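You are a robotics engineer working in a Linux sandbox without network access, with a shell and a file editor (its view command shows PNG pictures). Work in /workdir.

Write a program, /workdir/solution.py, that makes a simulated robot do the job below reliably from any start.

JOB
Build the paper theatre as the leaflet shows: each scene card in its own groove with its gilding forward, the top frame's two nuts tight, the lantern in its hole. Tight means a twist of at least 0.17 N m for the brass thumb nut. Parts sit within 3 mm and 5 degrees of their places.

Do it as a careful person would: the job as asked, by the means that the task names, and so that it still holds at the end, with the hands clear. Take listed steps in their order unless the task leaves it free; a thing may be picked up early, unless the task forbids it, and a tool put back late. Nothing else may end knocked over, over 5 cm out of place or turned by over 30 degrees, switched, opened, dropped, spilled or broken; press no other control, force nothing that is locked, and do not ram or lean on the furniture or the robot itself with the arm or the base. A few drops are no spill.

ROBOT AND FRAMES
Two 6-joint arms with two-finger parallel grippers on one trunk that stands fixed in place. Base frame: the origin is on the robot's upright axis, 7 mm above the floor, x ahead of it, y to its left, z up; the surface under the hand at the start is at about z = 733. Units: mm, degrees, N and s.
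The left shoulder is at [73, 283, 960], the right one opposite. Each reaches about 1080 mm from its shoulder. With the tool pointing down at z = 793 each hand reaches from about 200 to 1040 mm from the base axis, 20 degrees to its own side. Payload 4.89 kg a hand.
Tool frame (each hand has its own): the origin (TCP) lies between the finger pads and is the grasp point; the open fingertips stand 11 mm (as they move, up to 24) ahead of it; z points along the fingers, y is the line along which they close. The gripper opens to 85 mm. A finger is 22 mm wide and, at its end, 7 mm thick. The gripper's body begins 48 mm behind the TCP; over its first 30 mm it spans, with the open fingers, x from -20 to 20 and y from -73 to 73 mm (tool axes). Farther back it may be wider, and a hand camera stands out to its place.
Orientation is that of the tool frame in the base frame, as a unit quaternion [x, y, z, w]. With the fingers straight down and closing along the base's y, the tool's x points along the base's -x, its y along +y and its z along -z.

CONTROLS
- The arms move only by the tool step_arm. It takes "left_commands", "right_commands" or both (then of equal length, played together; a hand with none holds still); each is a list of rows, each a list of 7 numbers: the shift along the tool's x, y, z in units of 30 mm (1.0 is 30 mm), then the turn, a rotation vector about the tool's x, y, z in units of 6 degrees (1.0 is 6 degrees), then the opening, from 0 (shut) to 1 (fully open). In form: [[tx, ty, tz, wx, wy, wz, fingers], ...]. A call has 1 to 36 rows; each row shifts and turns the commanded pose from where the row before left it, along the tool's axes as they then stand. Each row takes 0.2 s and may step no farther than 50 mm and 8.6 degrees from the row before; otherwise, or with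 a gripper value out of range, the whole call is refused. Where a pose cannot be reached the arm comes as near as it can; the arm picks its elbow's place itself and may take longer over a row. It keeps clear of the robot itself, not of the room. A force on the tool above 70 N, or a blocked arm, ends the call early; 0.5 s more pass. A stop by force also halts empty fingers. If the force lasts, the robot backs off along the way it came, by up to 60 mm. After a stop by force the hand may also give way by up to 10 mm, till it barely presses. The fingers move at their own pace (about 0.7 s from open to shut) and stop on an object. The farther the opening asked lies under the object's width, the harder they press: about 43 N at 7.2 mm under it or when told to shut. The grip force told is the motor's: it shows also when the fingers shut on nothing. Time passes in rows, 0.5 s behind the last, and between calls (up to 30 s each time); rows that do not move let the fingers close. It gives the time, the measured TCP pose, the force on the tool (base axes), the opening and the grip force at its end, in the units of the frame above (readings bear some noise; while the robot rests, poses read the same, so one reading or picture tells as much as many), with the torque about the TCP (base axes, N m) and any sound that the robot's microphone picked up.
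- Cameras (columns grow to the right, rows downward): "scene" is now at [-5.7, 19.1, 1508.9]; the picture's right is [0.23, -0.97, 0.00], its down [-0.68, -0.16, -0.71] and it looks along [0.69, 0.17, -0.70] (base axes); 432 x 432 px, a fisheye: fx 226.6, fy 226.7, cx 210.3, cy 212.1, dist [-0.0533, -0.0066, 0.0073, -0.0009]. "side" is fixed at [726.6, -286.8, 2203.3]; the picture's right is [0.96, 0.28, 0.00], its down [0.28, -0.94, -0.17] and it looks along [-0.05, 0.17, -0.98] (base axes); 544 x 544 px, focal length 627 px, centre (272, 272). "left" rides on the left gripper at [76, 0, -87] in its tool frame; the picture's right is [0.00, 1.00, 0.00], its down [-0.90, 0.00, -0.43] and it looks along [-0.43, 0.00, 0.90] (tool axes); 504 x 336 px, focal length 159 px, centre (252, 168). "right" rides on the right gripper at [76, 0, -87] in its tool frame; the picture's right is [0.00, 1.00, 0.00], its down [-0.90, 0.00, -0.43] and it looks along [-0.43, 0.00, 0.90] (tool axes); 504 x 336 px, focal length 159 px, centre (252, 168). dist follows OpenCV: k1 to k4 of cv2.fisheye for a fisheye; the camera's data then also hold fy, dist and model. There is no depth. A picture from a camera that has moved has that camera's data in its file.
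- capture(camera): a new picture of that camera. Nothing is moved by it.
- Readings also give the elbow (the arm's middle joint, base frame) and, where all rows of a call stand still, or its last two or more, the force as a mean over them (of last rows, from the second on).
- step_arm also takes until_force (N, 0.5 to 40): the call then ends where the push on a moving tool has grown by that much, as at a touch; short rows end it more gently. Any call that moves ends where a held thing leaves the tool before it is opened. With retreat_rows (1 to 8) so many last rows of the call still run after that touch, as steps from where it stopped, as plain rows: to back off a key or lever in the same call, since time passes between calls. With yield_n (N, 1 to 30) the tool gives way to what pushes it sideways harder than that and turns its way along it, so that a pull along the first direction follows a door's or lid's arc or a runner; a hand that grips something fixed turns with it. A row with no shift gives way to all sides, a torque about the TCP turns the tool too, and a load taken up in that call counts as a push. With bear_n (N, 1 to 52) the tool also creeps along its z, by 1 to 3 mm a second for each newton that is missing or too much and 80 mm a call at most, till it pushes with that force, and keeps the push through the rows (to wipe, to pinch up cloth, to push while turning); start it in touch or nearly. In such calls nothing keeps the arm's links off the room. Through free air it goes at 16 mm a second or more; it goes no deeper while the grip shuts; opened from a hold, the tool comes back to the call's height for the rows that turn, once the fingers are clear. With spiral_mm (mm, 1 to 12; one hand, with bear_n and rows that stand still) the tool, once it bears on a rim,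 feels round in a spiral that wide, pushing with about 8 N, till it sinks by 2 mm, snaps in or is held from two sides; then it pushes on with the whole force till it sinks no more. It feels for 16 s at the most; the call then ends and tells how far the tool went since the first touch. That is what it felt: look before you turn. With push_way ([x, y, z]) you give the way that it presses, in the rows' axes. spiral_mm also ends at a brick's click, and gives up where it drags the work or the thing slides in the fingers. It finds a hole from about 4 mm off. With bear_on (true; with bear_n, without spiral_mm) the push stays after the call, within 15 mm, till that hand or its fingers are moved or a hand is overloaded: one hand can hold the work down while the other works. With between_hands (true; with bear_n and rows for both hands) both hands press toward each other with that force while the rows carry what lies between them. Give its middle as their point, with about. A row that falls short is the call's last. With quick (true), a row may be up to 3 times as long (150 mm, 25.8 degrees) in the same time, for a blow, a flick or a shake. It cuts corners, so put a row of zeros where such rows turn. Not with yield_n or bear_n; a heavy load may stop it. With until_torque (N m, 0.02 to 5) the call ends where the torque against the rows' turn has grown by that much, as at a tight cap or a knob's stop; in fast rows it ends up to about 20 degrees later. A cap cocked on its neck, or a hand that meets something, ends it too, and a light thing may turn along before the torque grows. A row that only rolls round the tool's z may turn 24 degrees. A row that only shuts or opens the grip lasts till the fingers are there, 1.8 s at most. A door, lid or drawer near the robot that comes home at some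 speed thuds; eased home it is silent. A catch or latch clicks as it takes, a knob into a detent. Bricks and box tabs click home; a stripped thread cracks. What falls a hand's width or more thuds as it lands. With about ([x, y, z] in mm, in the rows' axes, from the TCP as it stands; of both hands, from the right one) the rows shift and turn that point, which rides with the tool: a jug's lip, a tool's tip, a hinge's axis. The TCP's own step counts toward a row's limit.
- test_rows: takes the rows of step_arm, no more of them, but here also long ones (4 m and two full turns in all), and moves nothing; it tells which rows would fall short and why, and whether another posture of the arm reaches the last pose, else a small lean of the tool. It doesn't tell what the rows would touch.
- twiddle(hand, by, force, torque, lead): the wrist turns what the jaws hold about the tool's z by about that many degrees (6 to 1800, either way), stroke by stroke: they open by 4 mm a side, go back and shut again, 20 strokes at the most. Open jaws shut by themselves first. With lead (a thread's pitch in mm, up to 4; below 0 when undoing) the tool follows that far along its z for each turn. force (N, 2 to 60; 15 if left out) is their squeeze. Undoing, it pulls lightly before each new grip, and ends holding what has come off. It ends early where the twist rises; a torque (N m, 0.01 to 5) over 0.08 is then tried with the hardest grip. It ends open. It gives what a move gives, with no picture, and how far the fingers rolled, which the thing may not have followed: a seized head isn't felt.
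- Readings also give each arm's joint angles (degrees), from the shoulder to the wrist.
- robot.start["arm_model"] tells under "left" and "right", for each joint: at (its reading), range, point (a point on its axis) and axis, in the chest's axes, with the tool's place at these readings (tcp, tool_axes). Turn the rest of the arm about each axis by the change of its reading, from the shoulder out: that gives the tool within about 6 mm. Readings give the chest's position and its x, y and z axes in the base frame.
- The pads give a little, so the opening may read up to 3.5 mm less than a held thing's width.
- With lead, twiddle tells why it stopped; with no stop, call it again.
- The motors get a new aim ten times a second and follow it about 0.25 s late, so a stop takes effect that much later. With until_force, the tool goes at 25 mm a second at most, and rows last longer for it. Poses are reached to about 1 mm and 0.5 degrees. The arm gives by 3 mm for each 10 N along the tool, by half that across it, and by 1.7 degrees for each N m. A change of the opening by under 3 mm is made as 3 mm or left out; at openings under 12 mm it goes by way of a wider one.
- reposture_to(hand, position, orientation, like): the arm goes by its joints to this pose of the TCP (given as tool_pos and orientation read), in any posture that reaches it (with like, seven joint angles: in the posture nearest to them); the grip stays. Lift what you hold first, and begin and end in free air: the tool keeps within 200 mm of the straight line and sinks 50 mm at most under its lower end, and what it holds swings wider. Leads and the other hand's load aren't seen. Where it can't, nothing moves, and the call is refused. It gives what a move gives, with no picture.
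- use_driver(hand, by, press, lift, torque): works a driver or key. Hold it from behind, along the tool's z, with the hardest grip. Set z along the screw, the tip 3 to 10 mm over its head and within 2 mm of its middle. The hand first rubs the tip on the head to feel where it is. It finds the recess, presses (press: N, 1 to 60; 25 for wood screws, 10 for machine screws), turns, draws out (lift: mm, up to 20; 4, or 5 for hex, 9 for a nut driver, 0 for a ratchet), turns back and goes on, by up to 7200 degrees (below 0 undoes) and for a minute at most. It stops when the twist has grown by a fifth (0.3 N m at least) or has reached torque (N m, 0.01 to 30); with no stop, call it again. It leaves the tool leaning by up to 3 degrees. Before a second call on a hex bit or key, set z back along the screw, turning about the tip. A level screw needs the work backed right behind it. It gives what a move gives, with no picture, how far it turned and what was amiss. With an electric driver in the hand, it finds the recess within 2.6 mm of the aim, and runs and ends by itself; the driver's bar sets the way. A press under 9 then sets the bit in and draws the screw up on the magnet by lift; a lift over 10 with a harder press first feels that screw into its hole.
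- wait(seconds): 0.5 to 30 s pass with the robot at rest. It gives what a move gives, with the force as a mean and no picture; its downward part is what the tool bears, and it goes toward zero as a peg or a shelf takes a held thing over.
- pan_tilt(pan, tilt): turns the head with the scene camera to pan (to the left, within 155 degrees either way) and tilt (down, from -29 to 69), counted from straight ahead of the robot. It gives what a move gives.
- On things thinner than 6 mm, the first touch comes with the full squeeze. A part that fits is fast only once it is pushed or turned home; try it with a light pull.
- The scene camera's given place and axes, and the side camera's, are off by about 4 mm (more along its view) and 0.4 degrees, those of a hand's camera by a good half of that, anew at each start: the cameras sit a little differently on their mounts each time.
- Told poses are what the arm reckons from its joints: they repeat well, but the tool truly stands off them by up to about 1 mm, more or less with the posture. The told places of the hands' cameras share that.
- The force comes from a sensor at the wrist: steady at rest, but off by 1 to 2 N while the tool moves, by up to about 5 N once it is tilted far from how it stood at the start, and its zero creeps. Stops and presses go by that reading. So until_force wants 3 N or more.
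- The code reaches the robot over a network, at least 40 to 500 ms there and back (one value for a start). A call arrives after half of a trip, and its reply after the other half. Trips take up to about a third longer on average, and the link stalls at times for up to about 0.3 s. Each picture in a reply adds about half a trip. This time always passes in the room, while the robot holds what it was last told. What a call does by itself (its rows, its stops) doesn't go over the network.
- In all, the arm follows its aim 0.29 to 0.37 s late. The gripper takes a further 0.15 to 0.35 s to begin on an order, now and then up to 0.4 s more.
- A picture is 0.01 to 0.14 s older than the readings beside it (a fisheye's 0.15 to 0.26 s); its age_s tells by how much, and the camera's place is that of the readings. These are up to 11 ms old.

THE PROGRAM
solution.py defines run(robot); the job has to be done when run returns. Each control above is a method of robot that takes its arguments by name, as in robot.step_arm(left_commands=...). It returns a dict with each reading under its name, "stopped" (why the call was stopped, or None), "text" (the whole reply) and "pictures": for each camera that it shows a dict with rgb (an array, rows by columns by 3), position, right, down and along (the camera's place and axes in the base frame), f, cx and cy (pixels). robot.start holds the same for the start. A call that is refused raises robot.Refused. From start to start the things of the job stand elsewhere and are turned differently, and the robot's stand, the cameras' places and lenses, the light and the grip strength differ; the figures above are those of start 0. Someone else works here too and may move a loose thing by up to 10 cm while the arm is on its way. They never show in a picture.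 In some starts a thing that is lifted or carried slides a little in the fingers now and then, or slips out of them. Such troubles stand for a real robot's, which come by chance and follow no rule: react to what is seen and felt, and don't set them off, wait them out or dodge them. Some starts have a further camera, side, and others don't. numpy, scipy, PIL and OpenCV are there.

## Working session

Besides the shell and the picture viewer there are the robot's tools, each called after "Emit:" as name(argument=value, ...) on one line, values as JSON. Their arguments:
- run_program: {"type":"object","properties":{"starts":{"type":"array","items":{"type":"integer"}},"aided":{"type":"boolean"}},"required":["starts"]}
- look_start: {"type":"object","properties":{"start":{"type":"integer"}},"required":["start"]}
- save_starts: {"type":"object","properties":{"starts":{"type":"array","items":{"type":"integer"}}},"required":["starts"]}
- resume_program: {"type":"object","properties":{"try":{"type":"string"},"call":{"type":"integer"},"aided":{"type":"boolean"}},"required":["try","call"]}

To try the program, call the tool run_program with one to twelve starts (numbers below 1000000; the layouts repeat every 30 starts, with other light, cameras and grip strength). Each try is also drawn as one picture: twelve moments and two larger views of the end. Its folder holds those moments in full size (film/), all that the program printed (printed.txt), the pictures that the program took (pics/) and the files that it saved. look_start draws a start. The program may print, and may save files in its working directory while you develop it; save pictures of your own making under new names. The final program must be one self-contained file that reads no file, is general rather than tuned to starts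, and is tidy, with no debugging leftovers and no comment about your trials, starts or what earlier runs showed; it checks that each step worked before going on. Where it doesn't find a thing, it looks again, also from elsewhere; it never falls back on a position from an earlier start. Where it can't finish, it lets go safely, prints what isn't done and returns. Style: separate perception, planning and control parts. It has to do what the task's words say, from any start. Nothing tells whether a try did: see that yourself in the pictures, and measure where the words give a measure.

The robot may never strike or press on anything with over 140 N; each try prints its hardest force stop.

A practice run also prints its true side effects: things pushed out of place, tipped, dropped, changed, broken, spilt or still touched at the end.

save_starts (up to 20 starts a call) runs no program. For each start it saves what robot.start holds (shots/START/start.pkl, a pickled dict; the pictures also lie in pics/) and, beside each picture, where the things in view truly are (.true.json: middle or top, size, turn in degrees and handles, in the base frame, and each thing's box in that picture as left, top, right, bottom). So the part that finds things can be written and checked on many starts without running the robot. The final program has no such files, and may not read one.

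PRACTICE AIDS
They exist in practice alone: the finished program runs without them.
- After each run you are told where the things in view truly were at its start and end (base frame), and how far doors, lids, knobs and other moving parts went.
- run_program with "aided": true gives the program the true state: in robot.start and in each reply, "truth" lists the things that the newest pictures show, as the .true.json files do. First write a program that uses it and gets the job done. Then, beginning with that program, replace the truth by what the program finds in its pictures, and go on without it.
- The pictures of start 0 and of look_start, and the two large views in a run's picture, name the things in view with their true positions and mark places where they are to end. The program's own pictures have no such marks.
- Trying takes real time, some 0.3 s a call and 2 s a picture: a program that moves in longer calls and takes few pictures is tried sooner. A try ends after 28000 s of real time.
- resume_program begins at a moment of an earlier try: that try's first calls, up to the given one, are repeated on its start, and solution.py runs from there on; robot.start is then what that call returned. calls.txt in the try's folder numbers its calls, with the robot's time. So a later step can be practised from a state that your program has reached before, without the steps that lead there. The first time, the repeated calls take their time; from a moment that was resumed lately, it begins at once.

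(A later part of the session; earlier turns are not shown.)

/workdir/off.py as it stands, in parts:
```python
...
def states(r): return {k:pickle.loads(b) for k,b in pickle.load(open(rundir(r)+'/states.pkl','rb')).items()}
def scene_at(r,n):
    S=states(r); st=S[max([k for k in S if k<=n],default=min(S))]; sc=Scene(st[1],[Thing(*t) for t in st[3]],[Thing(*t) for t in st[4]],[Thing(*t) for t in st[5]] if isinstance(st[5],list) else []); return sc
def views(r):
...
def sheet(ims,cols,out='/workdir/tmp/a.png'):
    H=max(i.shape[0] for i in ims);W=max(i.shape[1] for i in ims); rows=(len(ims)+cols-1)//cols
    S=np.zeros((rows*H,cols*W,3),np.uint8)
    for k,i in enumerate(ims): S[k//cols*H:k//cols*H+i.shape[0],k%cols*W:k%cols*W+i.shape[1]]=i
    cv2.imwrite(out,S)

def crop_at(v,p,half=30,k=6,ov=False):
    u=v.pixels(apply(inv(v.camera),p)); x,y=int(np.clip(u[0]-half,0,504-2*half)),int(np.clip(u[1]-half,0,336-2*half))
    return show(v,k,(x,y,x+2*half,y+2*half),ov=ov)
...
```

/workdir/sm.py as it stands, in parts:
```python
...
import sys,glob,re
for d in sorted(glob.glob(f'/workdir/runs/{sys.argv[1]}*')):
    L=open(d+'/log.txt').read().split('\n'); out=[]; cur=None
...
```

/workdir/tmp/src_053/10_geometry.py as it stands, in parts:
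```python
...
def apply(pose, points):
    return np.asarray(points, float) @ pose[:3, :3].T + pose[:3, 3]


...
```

Emit:
run_program(starts=[53,54,55,56,57,58,59,60,61,62,63,64], aided=false)

```text
start 53: the program ran to its end; ended at 1463 s after 460 calls; force stops 0; side effects: none; picture: runs/053_start53/film.png
truly, at the start (base frame, mm): grooved wall middle [661.0, 94.0, 799.0], turned 174.0 degrees; grooved wall middle [573.0, -370.0, 799.0], turned 174.0 degrees; sky scene card middle [524.0, -365.0, 794.0], turned -96.0 degrees; hill scene card middle [574.0, 103.0, 794.0], turned -96.0 degrees; town scene card middle [494.0, 111.0, 794.0], turned -96.0 degrees; forest scene card middle [485.0, -361.0, 794.0], turned -96.0 degrees; fence scene card middle [612.0, 99.0, 794.0], turned -96.0 degrees; curtain scene card middle [447.0, -357.0, 794.0], turned -96.0 degrees; arch scene card middle [533.0, 107.0, 794.0], turned -96.0 degrees; top frame middle [698.0, -366.0, 751.0], turned -98.0 degrees; toy street lantern middle [503.0, -483.0, 785.0], turned -96.0 degrees; brass thumb nut middle [459.0, -61.0, 753.0], turned 131.0 degrees; brass thumb nut middle [499.0, 310.0, 753.0], turned 11.0 degrees; theatre plinth middle [599.0, -136.0, 810.0], turned -96.0 degrees; leaflet middle [898.0, -243.0, 879.0], turned -97.0 degrees; fibre paste jar lid middle [1060.0, 339.0, 809.0], turned -92.0 degrees
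truly, at the end (base frame, mm): grooved wall middle [623.0, -69.0, 804.0], turned -96.0 degrees; grooved wall middle [607.0, -206.0, 804.0], turned 84.0 degrees; sky scene card middle [662.0, -144.0, 807.0], turned -97.0 degrees; hill scene card middle [647.0, -142.0, 807.0], turned -97.0 degrees; town scene card middle [631.0, -140.0, 807.0], turned -97.0 degrees; forest scene card middle [615.0, -138.0, 807.0], turned -97.0 degrees; fence scene card middle [599.0, -137.0, 807.0], turned -97.0 degrees; curtain scene card middle [583.0, -135.0, 807.0], turned -97.0 degrees; arch scene card middle [567.0, -133.0, 807.0], turned -97.0 degrees; top frame middle [615.0, -137.0, 857.0], turned -97.0 degrees; toy street lantern middle [533.0, -86.0, 791.0], turned 173.0 degrees; brass thumb nut middle [605.0, -225.0, 868.0], turned 71.0 degrees; brass thumb nut middle [625.0, -50.0, 868.0], turned -29.0 degrees
The theatre is built.

start 54: the program ran to its end; ended at 1458 s after 476 calls; force stops 0; side effects: none; picture: runs/053_start54/film.png
truly, at the start (base frame, mm): grooved wall middle [743.0, 206.0, 783.0], turned -177.0 degrees; grooved wall middle [730.0, -266.0, 783.0], turned -177.0 degrees; sky scene card middle [681.0, -268.0, 778.0], turned -87.0 degrees; hill scene card middle [655.0, 201.0, 778.0], turned -87.0 degrees; town scene card middle [575.0, 196.0, 778.0], turned -87.0 degrees; forest scene card middle [642.0, -271.0, 778.0], turned -87.0 degrees; fence scene card middle [694.0, 203.0, 778.0], turned -87.0 degrees; curtain scene card middle [604.0, -273.0, 778.0], turned -87.0 degrees; arch scene card middle [614.0, 198.0, 778.0], turned -87.0 degrees; top frame middle [838.0, -283.0, 734.0], turned -90.0 degrees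; toy street lantern middle [679.0, -389.0, 769.0], turned -87.0 degrees; brass thumb nut middle [545.0, -26.0, 737.0], turned 130.0 degrees; brass thumb nut middle [811.0, 295.0, 737.0], turned 151.0 degrees; theatre plinth middle [718.0, -31.0, 794.0], turned -87.0 degrees
truly, at the end (base frame, mm): grooved wall middle [731.0, 40.0, 788.0], turned -87.0 degrees; grooved wall middle [739.0, -98.0, 788.0], turned 93.0 degrees; sky scene card middle [782.0, -28.0, 791.0], turned -87.0 degrees; hill scene card middle [767.0, -28.0, 791.0], turned -87.0 degrees; town scene card middle [751.0, -28.0, 791.0], turned -87.0 degrees; forest scene card middle [735.0, -29.0, 791.0], turned -87.0 degrees; fence scene card middle [719.0, -30.0, 791.0], turned -87.0 degrees; curtain scene card middle [703.0, -30.0, 791.0], turned -87.0 degrees; arch scene card middle [687.0, -32.0, 791.0], turned -87.0 degrees; top frame middle [735.0, -29.0, 840.0], turned 94.0 degrees; toy street lantern middle [645.0, 8.0, 774.0], turned -87.0 degrees; brass thumb nut middle [740.0, -117.0, 852.0], turned 109.0 degrees; brass thumb nut middle [730.0, 59.0, 852.0], turned 117.0 degrees
The theatre is built.

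start 55: the program ran to its end; ended at 1575 s after 471 calls; force stops 0; side effects: none; picture: runs/053_start55/film.png
truly, at the start (base frame, mm): grooved wall middle [725.0, 130.0, 802.0], turned 179.0 degrees; grooved wall middle [674.0, -339.0, 802.0], turned 179.0 degrees; sky scene card middle [625.0, -338.0, 797.0], turned -91.0 degrees; hill scene card middle [637.0, 132.0, 797.0], turned -91.0 degrees; town scene card middle [557.0, 134.0, 797.0], turned -91.0 degrees; forest scene card middle [586.0, -337.0, 797.0], turned -91.0 degrees; fence scene card middle [676.0, 131.0, 797.0], turned -91.0 degrees; curtain scene card middle [547.0, -336.0, 797.0], turned -91.0 degrees; arch scene card middle [596.0, 133.0, 797.0], turned -91.0 degrees; top frame middle [825.0, -384.0, 754.0], turned -90.0 degrees; toy street lantern middle [613.0, -458.0, 788.0], turned -91.0 degrees; brass thumb nut middle [700.0, 349.0, 756.0], turned 170.0 degrees; brass thumb nut middle [561.0, 11.0, 756.0], turned 85.0 degrees; theatre plinth middle [682.0, -104.0, 813.0], turned -91.0 degrees
truly, at the end (base frame, mm): grooved wall middle [699.0, -35.0, 807.0], turned -91.0 degrees; grooved wall middle [696.0, -173.0, 807.0], turned 89.0 degrees; sky scene card middle [745.0, -106.0, 810.0], turned -91.0 degrees; hill scene card middle [729.0, -105.0, 810.0], turned -91.0 degrees; town scene card middle [713.0, -105.0, 810.0], turned -91.0 degrees; forest scene card middle [697.0, -105.0, 810.0], turned -91.0 degrees; fence scene card middle [681.0, -104.0, 810.0], turned -91.0 degrees; curtain scene card middle [665.0, -103.0, 810.0], turned -91.0 degrees; arch scene card middle [649.0, -103.0, 810.0], turned -92.0 degrees; top frame middle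 [696.0, -104.0, 860.0], turned 89.0 degrees; toy street lantern middle [612.0, -60.0, 794.0], turned -91.0 degrees; brass thumb nut middle [699.0, -16.0, 871.0], turned 154.0 degrees; brass thumb nut middle [695.0, -192.0, 871.0], turned 44.0 degrees
The theatre is built.

start 56: the program ran to its end; ended at 1520 s after 491 calls; force stops 0; side effects: none; picture: runs/053_start56/film.png
truly, at the start (base frame, mm): grooved wall middle [736.0, 304.0, 795.0], turned -174.0 degrees; grooved wall middle [749.0, -168.0, 795.0], turned -174.0 degrees; sky scene card middle [700.0, -174.0, 790.0], turned -84.0 degrees; hill scene card middle [649.0, 294.0, 790.0], turned -84.0 degrees; town scene card middle [569.0, 285.0, 790.0], turned -84.0 degrees; forest scene card middle [662.0, -178.0, 790.0], turned -84.0 degrees; fence scene card middle [687.0, 298.0, 790.0], turned -84.0 degrees; curtain scene card middle [623.0, -182.0, 790.0], turned -84.0 degrees; arch scene card middle [608.0, 289.0, 790.0], turned -84.0 degrees; top frame middle [935.0, -180.0, 746.0], turned 46.0 degrees; toy street lantern middle [705.0, -294.0, 780.0], turned -84.0 degrees; brass thumb nut middle [818.0, 477.0, 749.0], turned -85.0 degrees; brass thumb nut middle [581.0, 396.0, 749.0], turned -65.0 degrees; theatre plinth middle [725.0, 66.0, 806.0], turned -84.0 degrees
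truly, at the end (base frame, mm): grooved wall middle [734.0, 136.0, 800.0], turned -84.0 degrees; grooved wall middle [748.0, -1.0, 800.0], turned 96.0 degrees; sky scene card middle [788.0, 72.0, 803.0], turned -84.0 degrees; hill scene card middle [772.0, 71.0, 803.0], turned -84.0 degrees; town scene card middle [756.0, 70.0, 803.0], turned -84.0 degrees; forest scene card middle [741.0, 68.0, 803.0], turned -84.0 degrees; fence scene card middle [725.0, 66.0, 803.0], turned -84.0 degrees; curtain scene card middle [709.0, 63.0, 803.0], turned -84.0 degrees; arch scene card middle [693.0, 63.0, 803.0], turned -84.0 degrees; top frame middle [741.0, 68.0, 852.0], turned 96.0 degrees; toy street lantern middle [650.0, 100.0, 786.0], turned -85.0 degrees; brass thumb nut middle [732.0, 155.0, 864.0], turned -133.0 degrees; brass thumb nut middle [750.0, -20.0, 863.0], turned -28.0 degrees
The theatre is built.

start 57: the program ran to its end; ended at 1483 s after 480 calls; force stops 0; side effects: none; picture: runs/053_start57/film.png
truly, at the start (base frame, mm): grooved wall middle [647.0, 193.0, 785.0], turned 180.0 degrees; grooved wall middle [606.0, -277.0, 785.0], turned 180.0 degrees; sky scene card middle [557.0, -277.0, 780.0], turned -90.0 degrees; hill scene card middle [559.0, 193.0, 780.0], turned -90.0 degrees; town scene card middle [479.0, 193.0, 780.0], turned -90.0 degrees; forest scene card middle [518.0, -277.0, 780.0], turned -90.0 degrees; fence scene card middle [598.0, 193.0, 780.0], turned -90.0 degrees; curtain scene card middle [480.0, -277.0, 780.0], turned -90.0 degrees; arch scene card middle [518.0, 193.0, 780.0], turned -90.0 degrees; top frame middle [719.0, -286.0, 736.0], turned 97.0 degrees; toy street lantern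 middle [548.0, -397.0, 770.0], turned -90.0 degrees; brass thumb nut middle [453.0, -35.0, 739.0], turned -127.0 degrees; brass thumb nut middle [593.0, 327.0, 739.0], turned 166.0 degrees; theatre plinth middle [609.0, -42.0, 796.0], turned -90.0 degrees
truly, at the end (base frame, mm): grooved wall middle [625.0, 27.0, 790.0], turned -90.0 degrees; grooved wall middle [625.0, -111.0, 790.0], turned 90.0 degrees; sky scene card middle [673.0, -41.0, 793.0], turned -90.0 degrees; hill scene card middle [657.0, -42.0, 793.0], turned -90.0 degrees; town scene card middle [641.0, -42.0, 793.0], turned -90.0 degrees; forest scene card middle [625.0, -42.0, 793.0], turned -90.0 degrees; fence scene card middle [609.0, -41.0, 793.0], turned -90.0 degrees; curtain scene card middle [593.0, -41.0, 793.0], turned -90.0 degrees; arch scene card middle [577.0, -41.0, 793.0], turned -90.0 degrees; top frame middle [625.0, -42.0, 842.0], turned -90.0 degrees; toy street lantern middle [538.0, 1.0, 776.0], turned 30.0 degrees; brass thumb nut middle [625.0, -129.0, 854.0], turned -159.0 degrees; brass thumb nut middle [625.0, 47.0, 854.0], turned 121.0 degrees
The theatre is built.

start 58: the program ran to its end; ended at 1463 s after 492 calls; force stops 0; side effects: none; picture: runs/053_start58/film.png
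truly, at the start (base frame, mm): grooved wall middle [775.0, 214.0, 788.0], turned -173.0 degrees; grooved wall middle [792.0, -257.0, 788.0], turned -173.0 degrees; sky scene card middle [743.0, -263.0, 783.0], turned -83.0 degrees; hill scene card middle [688.0, 204.0, 783.0], turned -83.0 degrees; town scene card middle [608.0, 194.0, 783.0], turned -83.0 degrees; forest scene card middle [704.0, -268.0, 783.0], turned -83.0 degrees; fence scene card middle [726.0, 208.0, 783.0], turned -83.0 degrees; curtain scene card middle [666.0, -273.0, 783.0], turned -83.0 degrees; arch scene card middle [647.0, 199.0, 783.0], turned -83.0 degrees; top frame middle [908.0, -417.0, 739.0], turned -179.0 degrees; toy street lantern middle [749.0, -383.0, 773.0], turned -83.0 degrees; brass thumb nut middle [616.0, 303.0, 742.0], turned -170.0 degrees; brass thumb nut middle [743.0, 415.0, 742.0], turned 164.0 degrees; theatre plinth middle [765.0, -24.0, 799.0], turned -83.0 degrees
truly, at the end (base frame, mm): grooved wall middle [773.0, 47.0, 793.0], turned -83.0 degrees; grooved wall middle [790.0, -90.0, 793.0], turned 97.0 degrees; sky scene card middle [829.0, -16.0, 796.0], turned -83.0 degrees; hill scene card middle [813.0, -17.0, 796.0], turned -83.0 degrees; town scene card middle [797.0, -19.0, 796.0], turned -83.0 degrees; forest scene card middle [781.0, -21.0, 796.0], turned -83.0 degrees; fence scene card middle [766.0, -23.0, 796.0], turned -83.0 degrees; curtain scene card middle [750.0, -25.0, 796.0], turned -83.0 degrees; arch scene card middle [734.0, -26.0, 796.0], turned -83.0 degrees; top frame middle [782.0, -21.0, 845.0], turned 97.0 degrees; toy street lantern middle [690.0, 11.0, 779.0], turned -83.0 degrees; brass thumb nut middle [792.0,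 -108.0, 856.0], turned -166.0 degrees; brass thumb nut middle [771.0, 66.0, 857.0], turned 125.0 degrees
The theatre is built.

start 59: the program ran to its end; ended at 1336 s after 462 calls; force stops 0; side effects: none; picture: runs/053_start59/film.png
truly, at the start (base frame, mm): grooved wall middle [786.0, 111.0, 785.0], turned -178.0 degrees; grooved wall middle [761.0, -360.0, 785.0], turned -178.0 degrees; sky scene card middle [712.0, -361.0, 780.0], turned -88.0 degrees; hill scene card middle [698.0, 109.0, 780.0], turned -88.0 degrees; town scene card middle [619.0, 106.0, 780.0], turned -88.0 degrees; forest scene card middle [673.0, -362.0, 780.0], turned -88.0 degrees; fence scene card middle [737.0, 110.0, 780.0], turned -88.0 degrees; curtain scene card middle [635.0, -364.0, 780.0], turned -88.0 degrees; arch scene card middle [657.0, 107.0, 780.0], turned -88.0 degrees; top frame middle [960.0, -451.0, 736.0], turned -145.0 degrees; toy street lantern middle [707.0, -481.0, 770.0], turned -88.0 degrees; brass thumb nut middle [764.0, 236.0, 739.0], turned 0.0 degrees; brass thumb nut middle [578.0, 63.0, 739.0], turned -48.0 degrees; theatre plinth middle [756.0, -125.0, 796.0], turned -88.0 degrees
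truly, at the end (base frame, mm): grooved wall middle [770.0, -55.0, 790.0], turned -88.0 degrees; grooved wall middle [774.0, -193.0, 790.0], turned 92.0 degrees; sky scene card middle [820.0, -123.0, 793.0], turned -88.0 degrees; hill scene card middle [804.0, -123.0, 793.0], turned -88.0 degrees; town scene card middle [788.0, -123.0, 793.0], turned -88.0 degrees; forest scene card middle [772.0, -124.0, 793.0], turned -88.0 degrees; fence scene card middle [756.0, -125.0, 793.0], turned -88.0 degrees; curtain scene card middle [740.0, -124.0, 793.0], turned -88.0 degrees; arch scene card middle [724.0, -125.0, 793.0], turned -88.0 degrees; top frame middle [772.0, -123.0, 842.0], turned -88.0 degrees; toy street lantern middle [683.0, -84.0, 776.0], turned -88.0 degrees; brass thumb nut middle [769.0, -36.0, 854.0], turned -39.0 degrees; brass thumb nut middle [775.0, -212.0, 853.0], turned -75.0 degrees
The theatre is built.

start 60: the program ran to its end; ended at 1332 s after 474 calls; force stops 0; side effects: none; picture: runs/053_start60/film.png
truly, at the start (base frame, mm): grooved wall middle [695.0, 148.0, 786.0], turned -175.0 degrees; grooved wall middle [693.0, -324.0, 786.0], turned -175.0 degrees; sky scene card middle [644.0, -328.0, 781.0], turned -85.0 degrees; hill scene card middle [607.0, 140.0, 781.0], turned -85.0 degrees; town scene card middle [527.0, 134.0, 781.0], turned -85.0 degrees; forest scene card middle [605.0, -331.0, 781.0], turned -85.0 degrees; fence scene card middle [646.0, 144.0, 781.0], turned -85.0 degrees; curtain scene card middle [566.0, -334.0, 781.0], turned -85.0 degrees; arch scene card middle [566.0, 137.0, 781.0], turned -85.0 degrees; top frame middle [816.0, -374.0, 738.0], turned -96.0 degrees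; toy street lantern middle [645.0, -448.0, 772.0], turned -85.0 degrees; brass thumb nut middle [752.0, 199.0, 740.0], turned 108.0 degrees; brass thumb nut middle [654.0, 334.0, 740.0], turned 66.0 degrees; theatre plinth middle [676.0, -90.0, 797.0], turned -85.0 degrees; leaflet middle [1010.0, -59.0, 866.0], turned -82.0 degrees
truly, at the end (base frame, mm): grooved wall middle [687.0, -19.0, 791.0], turned -86.0 degrees; grooved wall middle [698.0, -157.0, 791.0], turned 94.0 degrees; sky scene card middle [740.0, -85.0, 794.0], turned -86.0 degrees; hill scene card middle [724.0, -86.0, 794.0], turned -86.0 degrees; town scene card middle [708.0, -88.0, 794.0], turned -86.0 degrees; forest scene card middle [692.0, -87.0, 794.0], turned -86.0 degrees; fence scene card middle [676.0, -89.0, 794.0], turned -86.0 degrees; curtain scene card middle [660.0, -91.0, 794.0], turned -86.0 degrees; arch scene card middle [644.0, -92.0, 794.0], turned -86.0 degrees; top frame middle [692.0, -89.0, 844.0], turned 94.0 degrees; toy street lantern middle [602.0, -53.0, 778.0], turned -85.0 degrees; brass thumb nut middle [699.0, -176.0, 855.0], turned 87.0 degrees; brass thumb nut middle [685.0, 0.0, 855.0], turned 24.0 degrees
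The theatre is built.

start 61: the program ran to its end; ended at 1460 s after 480 calls; force stops 0; side effects: none; picture: runs/053_start61/film.png
truly, at the start (base frame, mm): grooved wall middle [729.0, 330.0, 784.0], turned -176.0 degrees; grooved wall middle [722.0, -142.0, 784.0], turned -176.0 degrees; sky scene card middle [673.0, -146.0, 779.0], turned -86.0 degrees; hill scene card middle [641.0, 323.0, 779.0], turned -86.0 degrees; town scene card middle [561.0, 318.0, 779.0], turned -86.0 degrees; forest scene card middle [634.0, -148.0, 779.0], turned -86.0 degrees; fence scene card middle [680.0, 326.0, 779.0], turned -86.0 degrees; curtain scene card middle [595.0, -151.0, 779.0], turned -86.0 degrees; arch scene card middle [600.0, 320.0, 779.0], turned -86.0 degrees; top frame middle [829.0, -150.0, 736.0], turned -86.0 degrees; toy street lantern middle [673.0, -266.0, 770.0], turned -86.0 degrees; brass thumb nut middle [616.0, 447.0, 738.0], turned -164.0 degrees; brass thumb nut middle [530.0, 419.0, 738.0], turned 72.0 degrees; theatre plinth middle [707.0, 93.0, 795.0], turned -86.0 degrees
truly, at the end (base frame, mm): grooved wall middle [719.0, 163.0, 789.0], turned -86.0 degrees; grooved wall middle [729.0, 25.0, 789.0], turned 94.0 degrees; sky scene card middle [771.0, 97.0, 792.0], turned -86.0 degrees; hill scene card middle [755.0, 97.0, 792.0], turned -86.0 degrees; town scene card middle [739.0, 96.0, 792.0], turned -86.0 degrees; forest scene card middle [723.0, 95.0, 792.0], turned -86.0 degrees; fence scene card middle [707.0, 92.0, 792.0], turned -86.0 degrees; curtain scene card middle [692.0, 91.0, 792.0], turned -86.0 degrees; arch scene card middle [676.0, 90.0, 792.0], turned -86.0 degrees; top frame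 middle [724.0, 95.0, 841.0], turned 94.0 degrees; toy street lantern middle [633.0, 129.0, 776.0], turned -85.0 degrees; brass thumb nut middle [730.0, 7.0, 853.0], turned 146.0 degrees; brass thumb nut middle [717.0, 182.0, 853.0], turned -40.0 degrees
The theatre is built.

start 62: the program ran to its end; ended at 1531 s after 485 calls; force stops 0; side effects: none; picture: runs/053_start62/film.png
truly, at the start (base frame, mm): grooved wall middle [740.0, 140.0, 787.0], turned -176.0 degrees; grooved wall middle [731.0, -331.0, 787.0], turned -176.0 degrees; sky scene card middle [682.0, -334.0, 782.0], turned -86.0 degrees; hill scene card middle [653.0, 135.0, 782.0], turned -86.0 degrees; town scene card middle [573.0, 130.0, 782.0], turned -86.0 degrees; forest scene card middle [643.0, -337.0, 782.0], turned -86.0 degrees; fence scene card middle [691.0, 137.0, 782.0], turned -86.0 degrees; curtain scene card middle [604.0, -339.0, 782.0], turned -86.0 degrees; arch scene card middle [612.0, 132.0, 782.0], turned -86.0 degrees; top frame middle [871.0, -354.0, 738.0], turned -63.0 degrees; toy street lantern middle [680.0, -455.0, 772.0], turned -86.0 degrees; brass thumb nut middle [583.0, -76.0, 741.0], turned -114.0 degrees; brass thumb nut middle [531.0, 218.0, 741.0], turned 111.0 degrees; theatre plinth middle [718.0, -97.0, 798.0], turned -86.0 degrees
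truly, at the end (base frame, mm): grooved wall middle [729.0, -26.0, 792.0], turned -86.0 degrees; grooved wall middle [738.0, -164.0, 792.0], turned 94.0 degrees; sky scene card middle [781.0, -93.0, 795.0], turned -87.0 degrees; hill scene card middle [765.0, -93.0, 795.0], turned -87.0 degrees; town scene card middle [749.0, -95.0, 795.0], turned -87.0 degrees; forest scene card middle [733.0, -95.0, 795.0], turned -87.0 degrees; fence scene card middle [718.0, -95.0, 795.0], turned -87.0 degrees; curtain scene card middle [702.0, -97.0, 795.0], turned -86.0 degrees; arch scene card middle [686.0, -98.0, 795.0], turned -87.0 degrees; top frame middle [733.0, -94.0, 844.0], turned 94.0 degrees; toy street lantern middle [644.0, -59.0, 778.0], turned -86.0 degrees; brass thumb nut middle [739.0, -183.0, 855.0], turned -158.0 degrees; brass thumb nut middle [728.0, -7.0, 856.0], turned 117.0 degrees
The theatre is built.

start 63: the program ran to its end; ended at 1613 s after 553 calls; force stops 0; side effects: none; picture: runs/053_start63/film.png
truly, at the start (base frame, mm): grooved wall middle [701.0, 197.0, 786.0], turned 179.0 degrees; grooved wall middle [650.0, -272.0, 786.0], turned 179.0 degrees; sky scene card middle [600.0, -271.0, 781.0], turned -91.0 degrees; hill scene card middle [613.0, 199.0, 781.0], turned -91.0 degrees; town scene card middle [533.0, 201.0, 781.0], turned -91.0 degrees; forest scene card middle [562.0, -270.0, 781.0], turned -91.0 degrees; fence scene card middle [652.0, 198.0, 781.0], turned -91.0 degrees; curtain scene card middle [523.0, -269.0, 781.0], turned -91.0 degrees; arch scene card middle [572.0, 200.0, 781.0], turned -91.0 degrees; top frame middle [751.0, -280.0, 737.0], turned -85.0 degrees; toy street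 lantern middle [589.0, -391.0, 771.0], turned -91.0 degrees; brass thumb nut middle [655.0, 314.0, 740.0], turned -162.0 degrees; brass thumb nut middle [529.0, 346.0, 740.0], turned -61.0 degrees; theatre plinth middle [657.0, -37.0, 797.0], turned -91.0 degrees
truly, at the end (base frame, mm): grooved wall middle [674.0, 31.0, 791.0], turned -91.0 degrees; grooved wall middle [671.0, -107.0, 791.0], turned 89.0 degrees; sky scene card middle [720.0, -39.0, 794.0], turned -91.0 degrees; hill scene card middle [704.0, -38.0, 794.0], turned -91.0 degrees; town scene card middle [688.0, -38.0, 794.0], turned -91.0 degrees; forest scene card middle [672.0, -38.0, 794.0], turned -91.0 degrees; fence scene card middle [656.0, -38.0, 794.0], turned -91.0 degrees; curtain scene card middle [641.0, -36.0, 794.0], turned -91.0 degrees; arch scene card middle [625.0, -36.0, 794.0], turned -91.0 degrees; top frame middle [673.0, -37.0, 843.0], turned 89.0 degrees; toy street lantern middle [587.0, 6.0, 777.0], turned -91.0 degrees; brass thumb nut middle [671.0, -126.0, 854.0], turned 98.0 degrees; brass thumb nut middle [674.0, 50.0, 855.0], turned 19.0 degrees
The theatre is built.

start 64: the program ran to its end; ended at 1448 s after 494 calls; force stops 0; side effects: none; picture: runs/053_start64/film.png
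truly, at the start (base frame, mm): grooved wall middle [662.0, 205.0, 795.0], turned -175.0 degrees; grooved wall middle [663.0, -267.0, 795.0], turned -175.0 degrees; sky scene card middle [614.0, -271.0, 790.0], turned -85.0 degrees; hill scene card middle [574.0, 197.0, 790.0], turned -85.0 degrees; town scene card middle [495.0, 190.0, 790.0], turned -85.0 degrees; forest scene card middle [575.0, -274.0, 790.0], turned -85.0 degrees; fence scene card middle [613.0, 201.0, 790.0], turned -85.0 degrees; curtain scene card middle [536.0, -278.0, 790.0], turned -85.0 degrees; arch scene card middle [533.0, 194.0, 790.0], turned -85.0 degrees; top frame middle [760.0, -252.0, 746.0], turned -91.0 degrees; toy street lantern middle [615.0, -391.0, 780.0], turned -85.0 degrees; brass thumb nut middle [606.0, 462.0, 749.0], turned -169.0 degrees; brass thumb nut middle [784.0, 69.0, 749.0], turned 166.0 degrees; theatre plinth middle [644.0, -33.0, 806.0], turned -85.0 degrees; leaflet middle [989.0, -56.0, 874.0], turned -98.0 degrees
truly, at the end (base frame, mm): grooved wall middle [655.0, 38.0, 800.0], turned -85.0 degrees; grooved wall middle [666.0, -100.0, 800.0], turned 95.0 degrees; sky scene card middle [708.0, -28.0, 803.0], turned -85.0 degrees; hill scene card middle [692.0, -28.0, 803.0], turned -85.0 degrees; town scene card middle [676.0, -30.0, 803.0], turned -85.0 degrees; forest scene card middle [660.0, -30.0, 803.0], turned -85.0 degrees; fence scene card middle [644.0, -31.0, 803.0], turned -85.0 degrees; curtain scene card middle [628.0, -33.0, 803.0], turned -85.0 degrees; arch scene card middle [613.0, -36.0, 803.0], turned -85.0 degrees; top frame middle [660.0, -31.0, 852.0], turned -86.0 degrees; toy street lantern middle [570.0, 3.0, 786.0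], turned -86.0 degrees; brass thumb nut middle [653.0, 57.0, 864.0], turned 153.0 degrees; brass thumb nut middle [667.0, -119.0, 864.0], turned -89.0 degrees
The theatre is built.
```

```bash
cd /workdir && python3 sm.py 053 && grep -h "twiddle" runs/053_start53/log.txt | cut -c1-330 | tail -12; ls runs/053_start53
```

```text
053_start53  | lantern@435 [] cpu 27.33
053_start54 [wall 1@23 p2 h1 EVENT#31] | lantern@451 [] cpu 36.79
053_start55 [nut 1@339 p2 h1 EVENT#349] | lantern@442 [] cpu 29.08
053_start56 [card sky@75 p2 h1 EVENT#82] [nut -1@326 p2 h1 gone330] | lantern@466 [] cpu 34.61
053_start57  | lantern@452 [] cpu 26.42
053_start58 [nut -1@330 p2 h1 gone334] | lantern@465 [] cpu 33.62
053_start59  | lantern@434 [] cpu 26.77
053_start60  | lantern@448 [] cpu 26.67
053_start61 [nut 1@339 p2 h1 EVENT#354] | lantern@453 [] cpu 30.34
053_start62 [nut -1@321 p2 h1 gone324] | lantern@460 [] cpu 29.56
053_start63 [wall -1@47 p1 h4 ] [card town@161 p2 h1 EVENT#171] [nut 1@388 p3 h2 EVENT#396 EVENT#411] | lantern@528 [] cpu 40.87
053_start64 [wall -1@49 p1 h2 ] [card curtain@224 p2 h1 EVENT#234] [card arch@272 p1 h2 ] | lantern@469 [] cpu 31.14
#379 t=1013.7 right twiddle n=0 {'by': 360, 'lead': 1.0, 'torque': 0.18, 'force': 15} p=[ 604.9 -225.   891. ] w=37.7 F=[ 0.  -0.2  0.5] M=[ 0.    0.   -0.01] G=0.0  fingers rolled: 360.0 | strokes: 4
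#387 t=1080.7 right twiddle n=0 {'by': 720, 'lead': 1.0, 'torque': 0.18, 'force': 15} p=[623.2 -50.6 892.8] w=37.7 F=[0.6 0.5 0.5] M=[-0.09  0.09 -0.01] G=0.0  fingers rolled: 720.0 | strokes: 6
#389 t=1135.9 right twiddle n=0 {'by': 720, 'lead': 1.0, 'torque': 0.18, 'force': 15} p=[623.3 -50.1 890.8] w=37.7 F=[1.1 0.5 0.8] M=[-0.08  0.16  0.01] G=0.0  fingers rolled: 720.0 | strokes: 6
#391 t=1157.7 right twiddle n=0 {'by': 360, 'lead': 1.0, 'torque': 0.18, 'force': 15} p=[624.  -49.6 889.1] w=37.7 F=[0.4 0.3 0.9] M=[-0.07  0.07  0.  ] G=0.1  fingers rolled: 360.0 | strokes: 3
#400 t=1216.7 right twiddle n=0 {'by': 720, 'lead': 1.0, 'torque': 0.18, 'force': 60} p=[624.  -49.5 888.1] w=37.7 F=[0.2 0.1 0.5] M=[-0.03  0.04  0.01] G=0.1 the twist at the wrist rose to the torque asked for fingers rolled: 374.0 | strokes: 5
#401 t=1231.1 right twiddle n=0 {'by': 90, 'lead': 1.0, 'torque': 0.28, 'force': 60} p=[623.9 -49.5 888.2] w=37.7 F=[ 0.5 -0.2  0.8] M=[0.01 0.08 0.  ] G=0.1 the twist at the wrist rose to the torque asked for fingers rolled: 0.0 | strokes: 2
#414 t=1297.5 right twiddle n=0 {'by': 720, 'lead': 1.0, 'torque': 0.18, 'force': 60} p=[ 605.3 -224.7  888.5] w=37.7 F=[0.6 0.2 1.1] M=[-0.05  0.1   0.  ] G=0.0 the twist at the wrist rose to the torque asked for fingers rolled: 329.0 | strokes: 5
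#415 t=1315.0 right twiddle n=0 {'by': 90, 'lead': 1.0, 'torque': 0.28, 'force': 60} p=[ 604.6 -224.8  888.6] w=36.7 F=[0.3 0.5 1.1] M=[-0.11  0.06  0.  ] G=0.0 the twist at the wrist rose to the torque asked for fingers rolled: 40.0 | strokes: 2
#423 t=1344.9 right twiddle n=0 {'by': 720, 'lead': 1.0, 'torque': 0.18, 'force': 60} p=[624.  -49.8 889.3] w=37.1 F=[ 0.5 -0.1  1.4] M=[-0.01  0.09  0.01] G=0.1 the twist at the wrist rose to the torque asked for fingers rolled: 0.0 | strokes: 2
#424 t=1360.3 right twiddle n=0 {'by': 90, 'lead': 1.0, 'torque': 0.28, 'force': 60} p=[624.3 -49.7 889.3] w=36.4 F=[ 0.1 -0.3  1.4] M=[0.01 0.01 0.  ] G=0.0 the twist at the wrist rose to the torque asked for fingers rolled: 14.0 | strokes: 2
#432 t=1388.7 right twiddle n=0 {'by': 720, 'lead': 1.0, 'torque': 0.18, 'force': 60} p=[ 604.6 -225.1  888.6] w=36.4 F=[ 0.7 -0.1  1.5] M=[-0.02  0.11  0.01] G=0.1 the twist at the wrist rose to the torque asked for fingers rolled: 1.0 | strokes: 2
#433 t=1402.5 right twiddle n=0 {'by': 90, 'lead': 1.0, 'torque': 0.28, 'force': 60} p=[ 604.6 -225.1  888.7] w=37.7 F=[0.5 0.2 1.3] M=[-0.06  0.07  0.  ] G=0.0 the twist at the wrist rose to the torque asked for fingers rolled: 0.0 | strokes: 2
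calls.txt
film
film.png
log.txt
pics
printed.txt
solution.py
states.pkl
views.pkl
```

View /workdir/runs/053_start63/film.png

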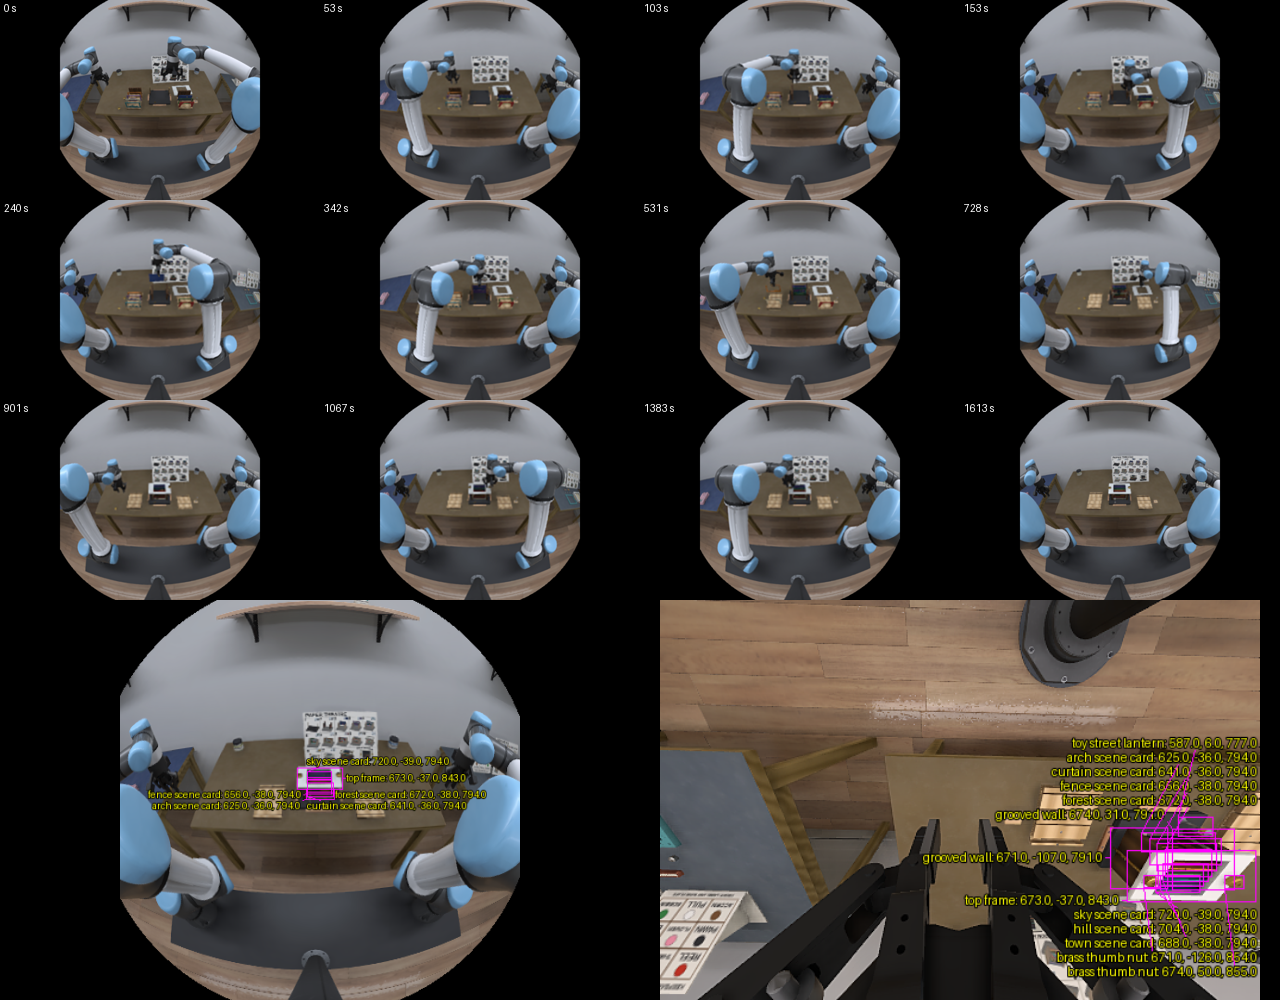

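```bash
cd /workdir && cat > tmp/endview.py <<'EOF'
import sys
from off import *
ims=[]
for d in sorted(glob.glob(f'/workdir/runs/{sys.argv[1]}*')):
    r=os.path.basename(d); V=views(r); v=V[max(V)]; sc=scene_at(r,max(V))
    im=crop_at(v,apply(sc.plinth,(0,0,80)),150,1.3)[::-1,::-1].copy(); cv2.putText(im,r,(3,14),0,.5,(0,255,255),1); ims.append(im[40:340])
sheet(ims,4)
EOF
./py tmp/endview.py 053; grep -n "pivot=" src/*.py; cat sub.py
```

```text
src/30_vision.py:133:def align(views, shape, guess, sigma, reaches=(4, 2.5, 1.5, 1.5), blockers=(), pivot=(0, 0, 0)):
src/30_vision.py:213:def postures(heights, yaws=(0,), pitches=(0,), pivot=0.0):
def sub(p,*pairs):
    p='/workdir/'+p; s=open(p).read()
    for a,b in pairs:
        assert s.count(a)==1,(p,a,s.count(a))
        s=s.replace(a,b)
    open(p,'w').write(s)
def between(p,a,b,new):
    p='/workdir/'+p; s=open(p).read(); i=s.index(a); j=s.index(b,i) if b else len(s)
    open(p,'w').write(s[:i]+new+s[j:])
```

View /workdir/tmp/a.png

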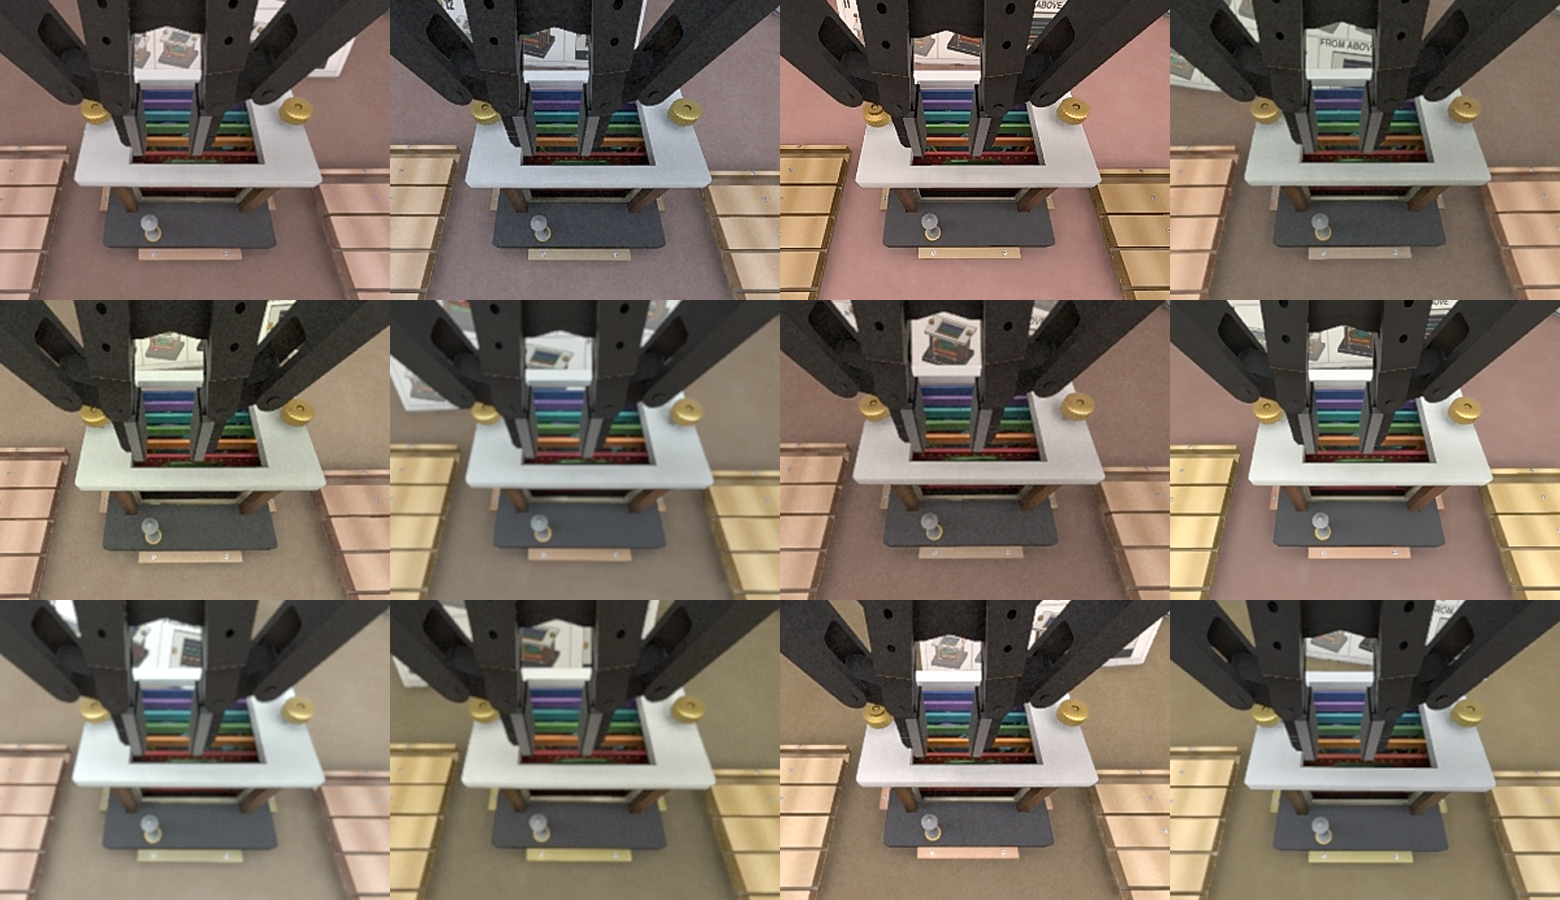

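```bash
cd /workdir && cat > tmp/nutview.py <<'EOF'
import sys
from off import *
ims=[]
for d in sorted(glob.glob(f'/workdir/runs/{sys.argv[1]}*')):
    r=os.path.basename(d); V=views(r); sc=scene_at(r,max(V)); last=max(states(r))
    for s in (1,-1):
        p=apply(sc.plinth,(16,88*s,107))
        v=[v for v in V.values() if v.n<last and norm(v.tool[:2,3]-p[:2])<10][-1]
        im=crop_at(v,p,26,3.5)[::-1,::-1].copy(); cv2.putText(im,r[4:]+' '+'RL'[s>0],(3,14),0,.5,(0,255,255),1); ims.append(im)
sheet(ims,8)
EOF
./py tmp/nutview.py 053
```

```text
(no output)
```

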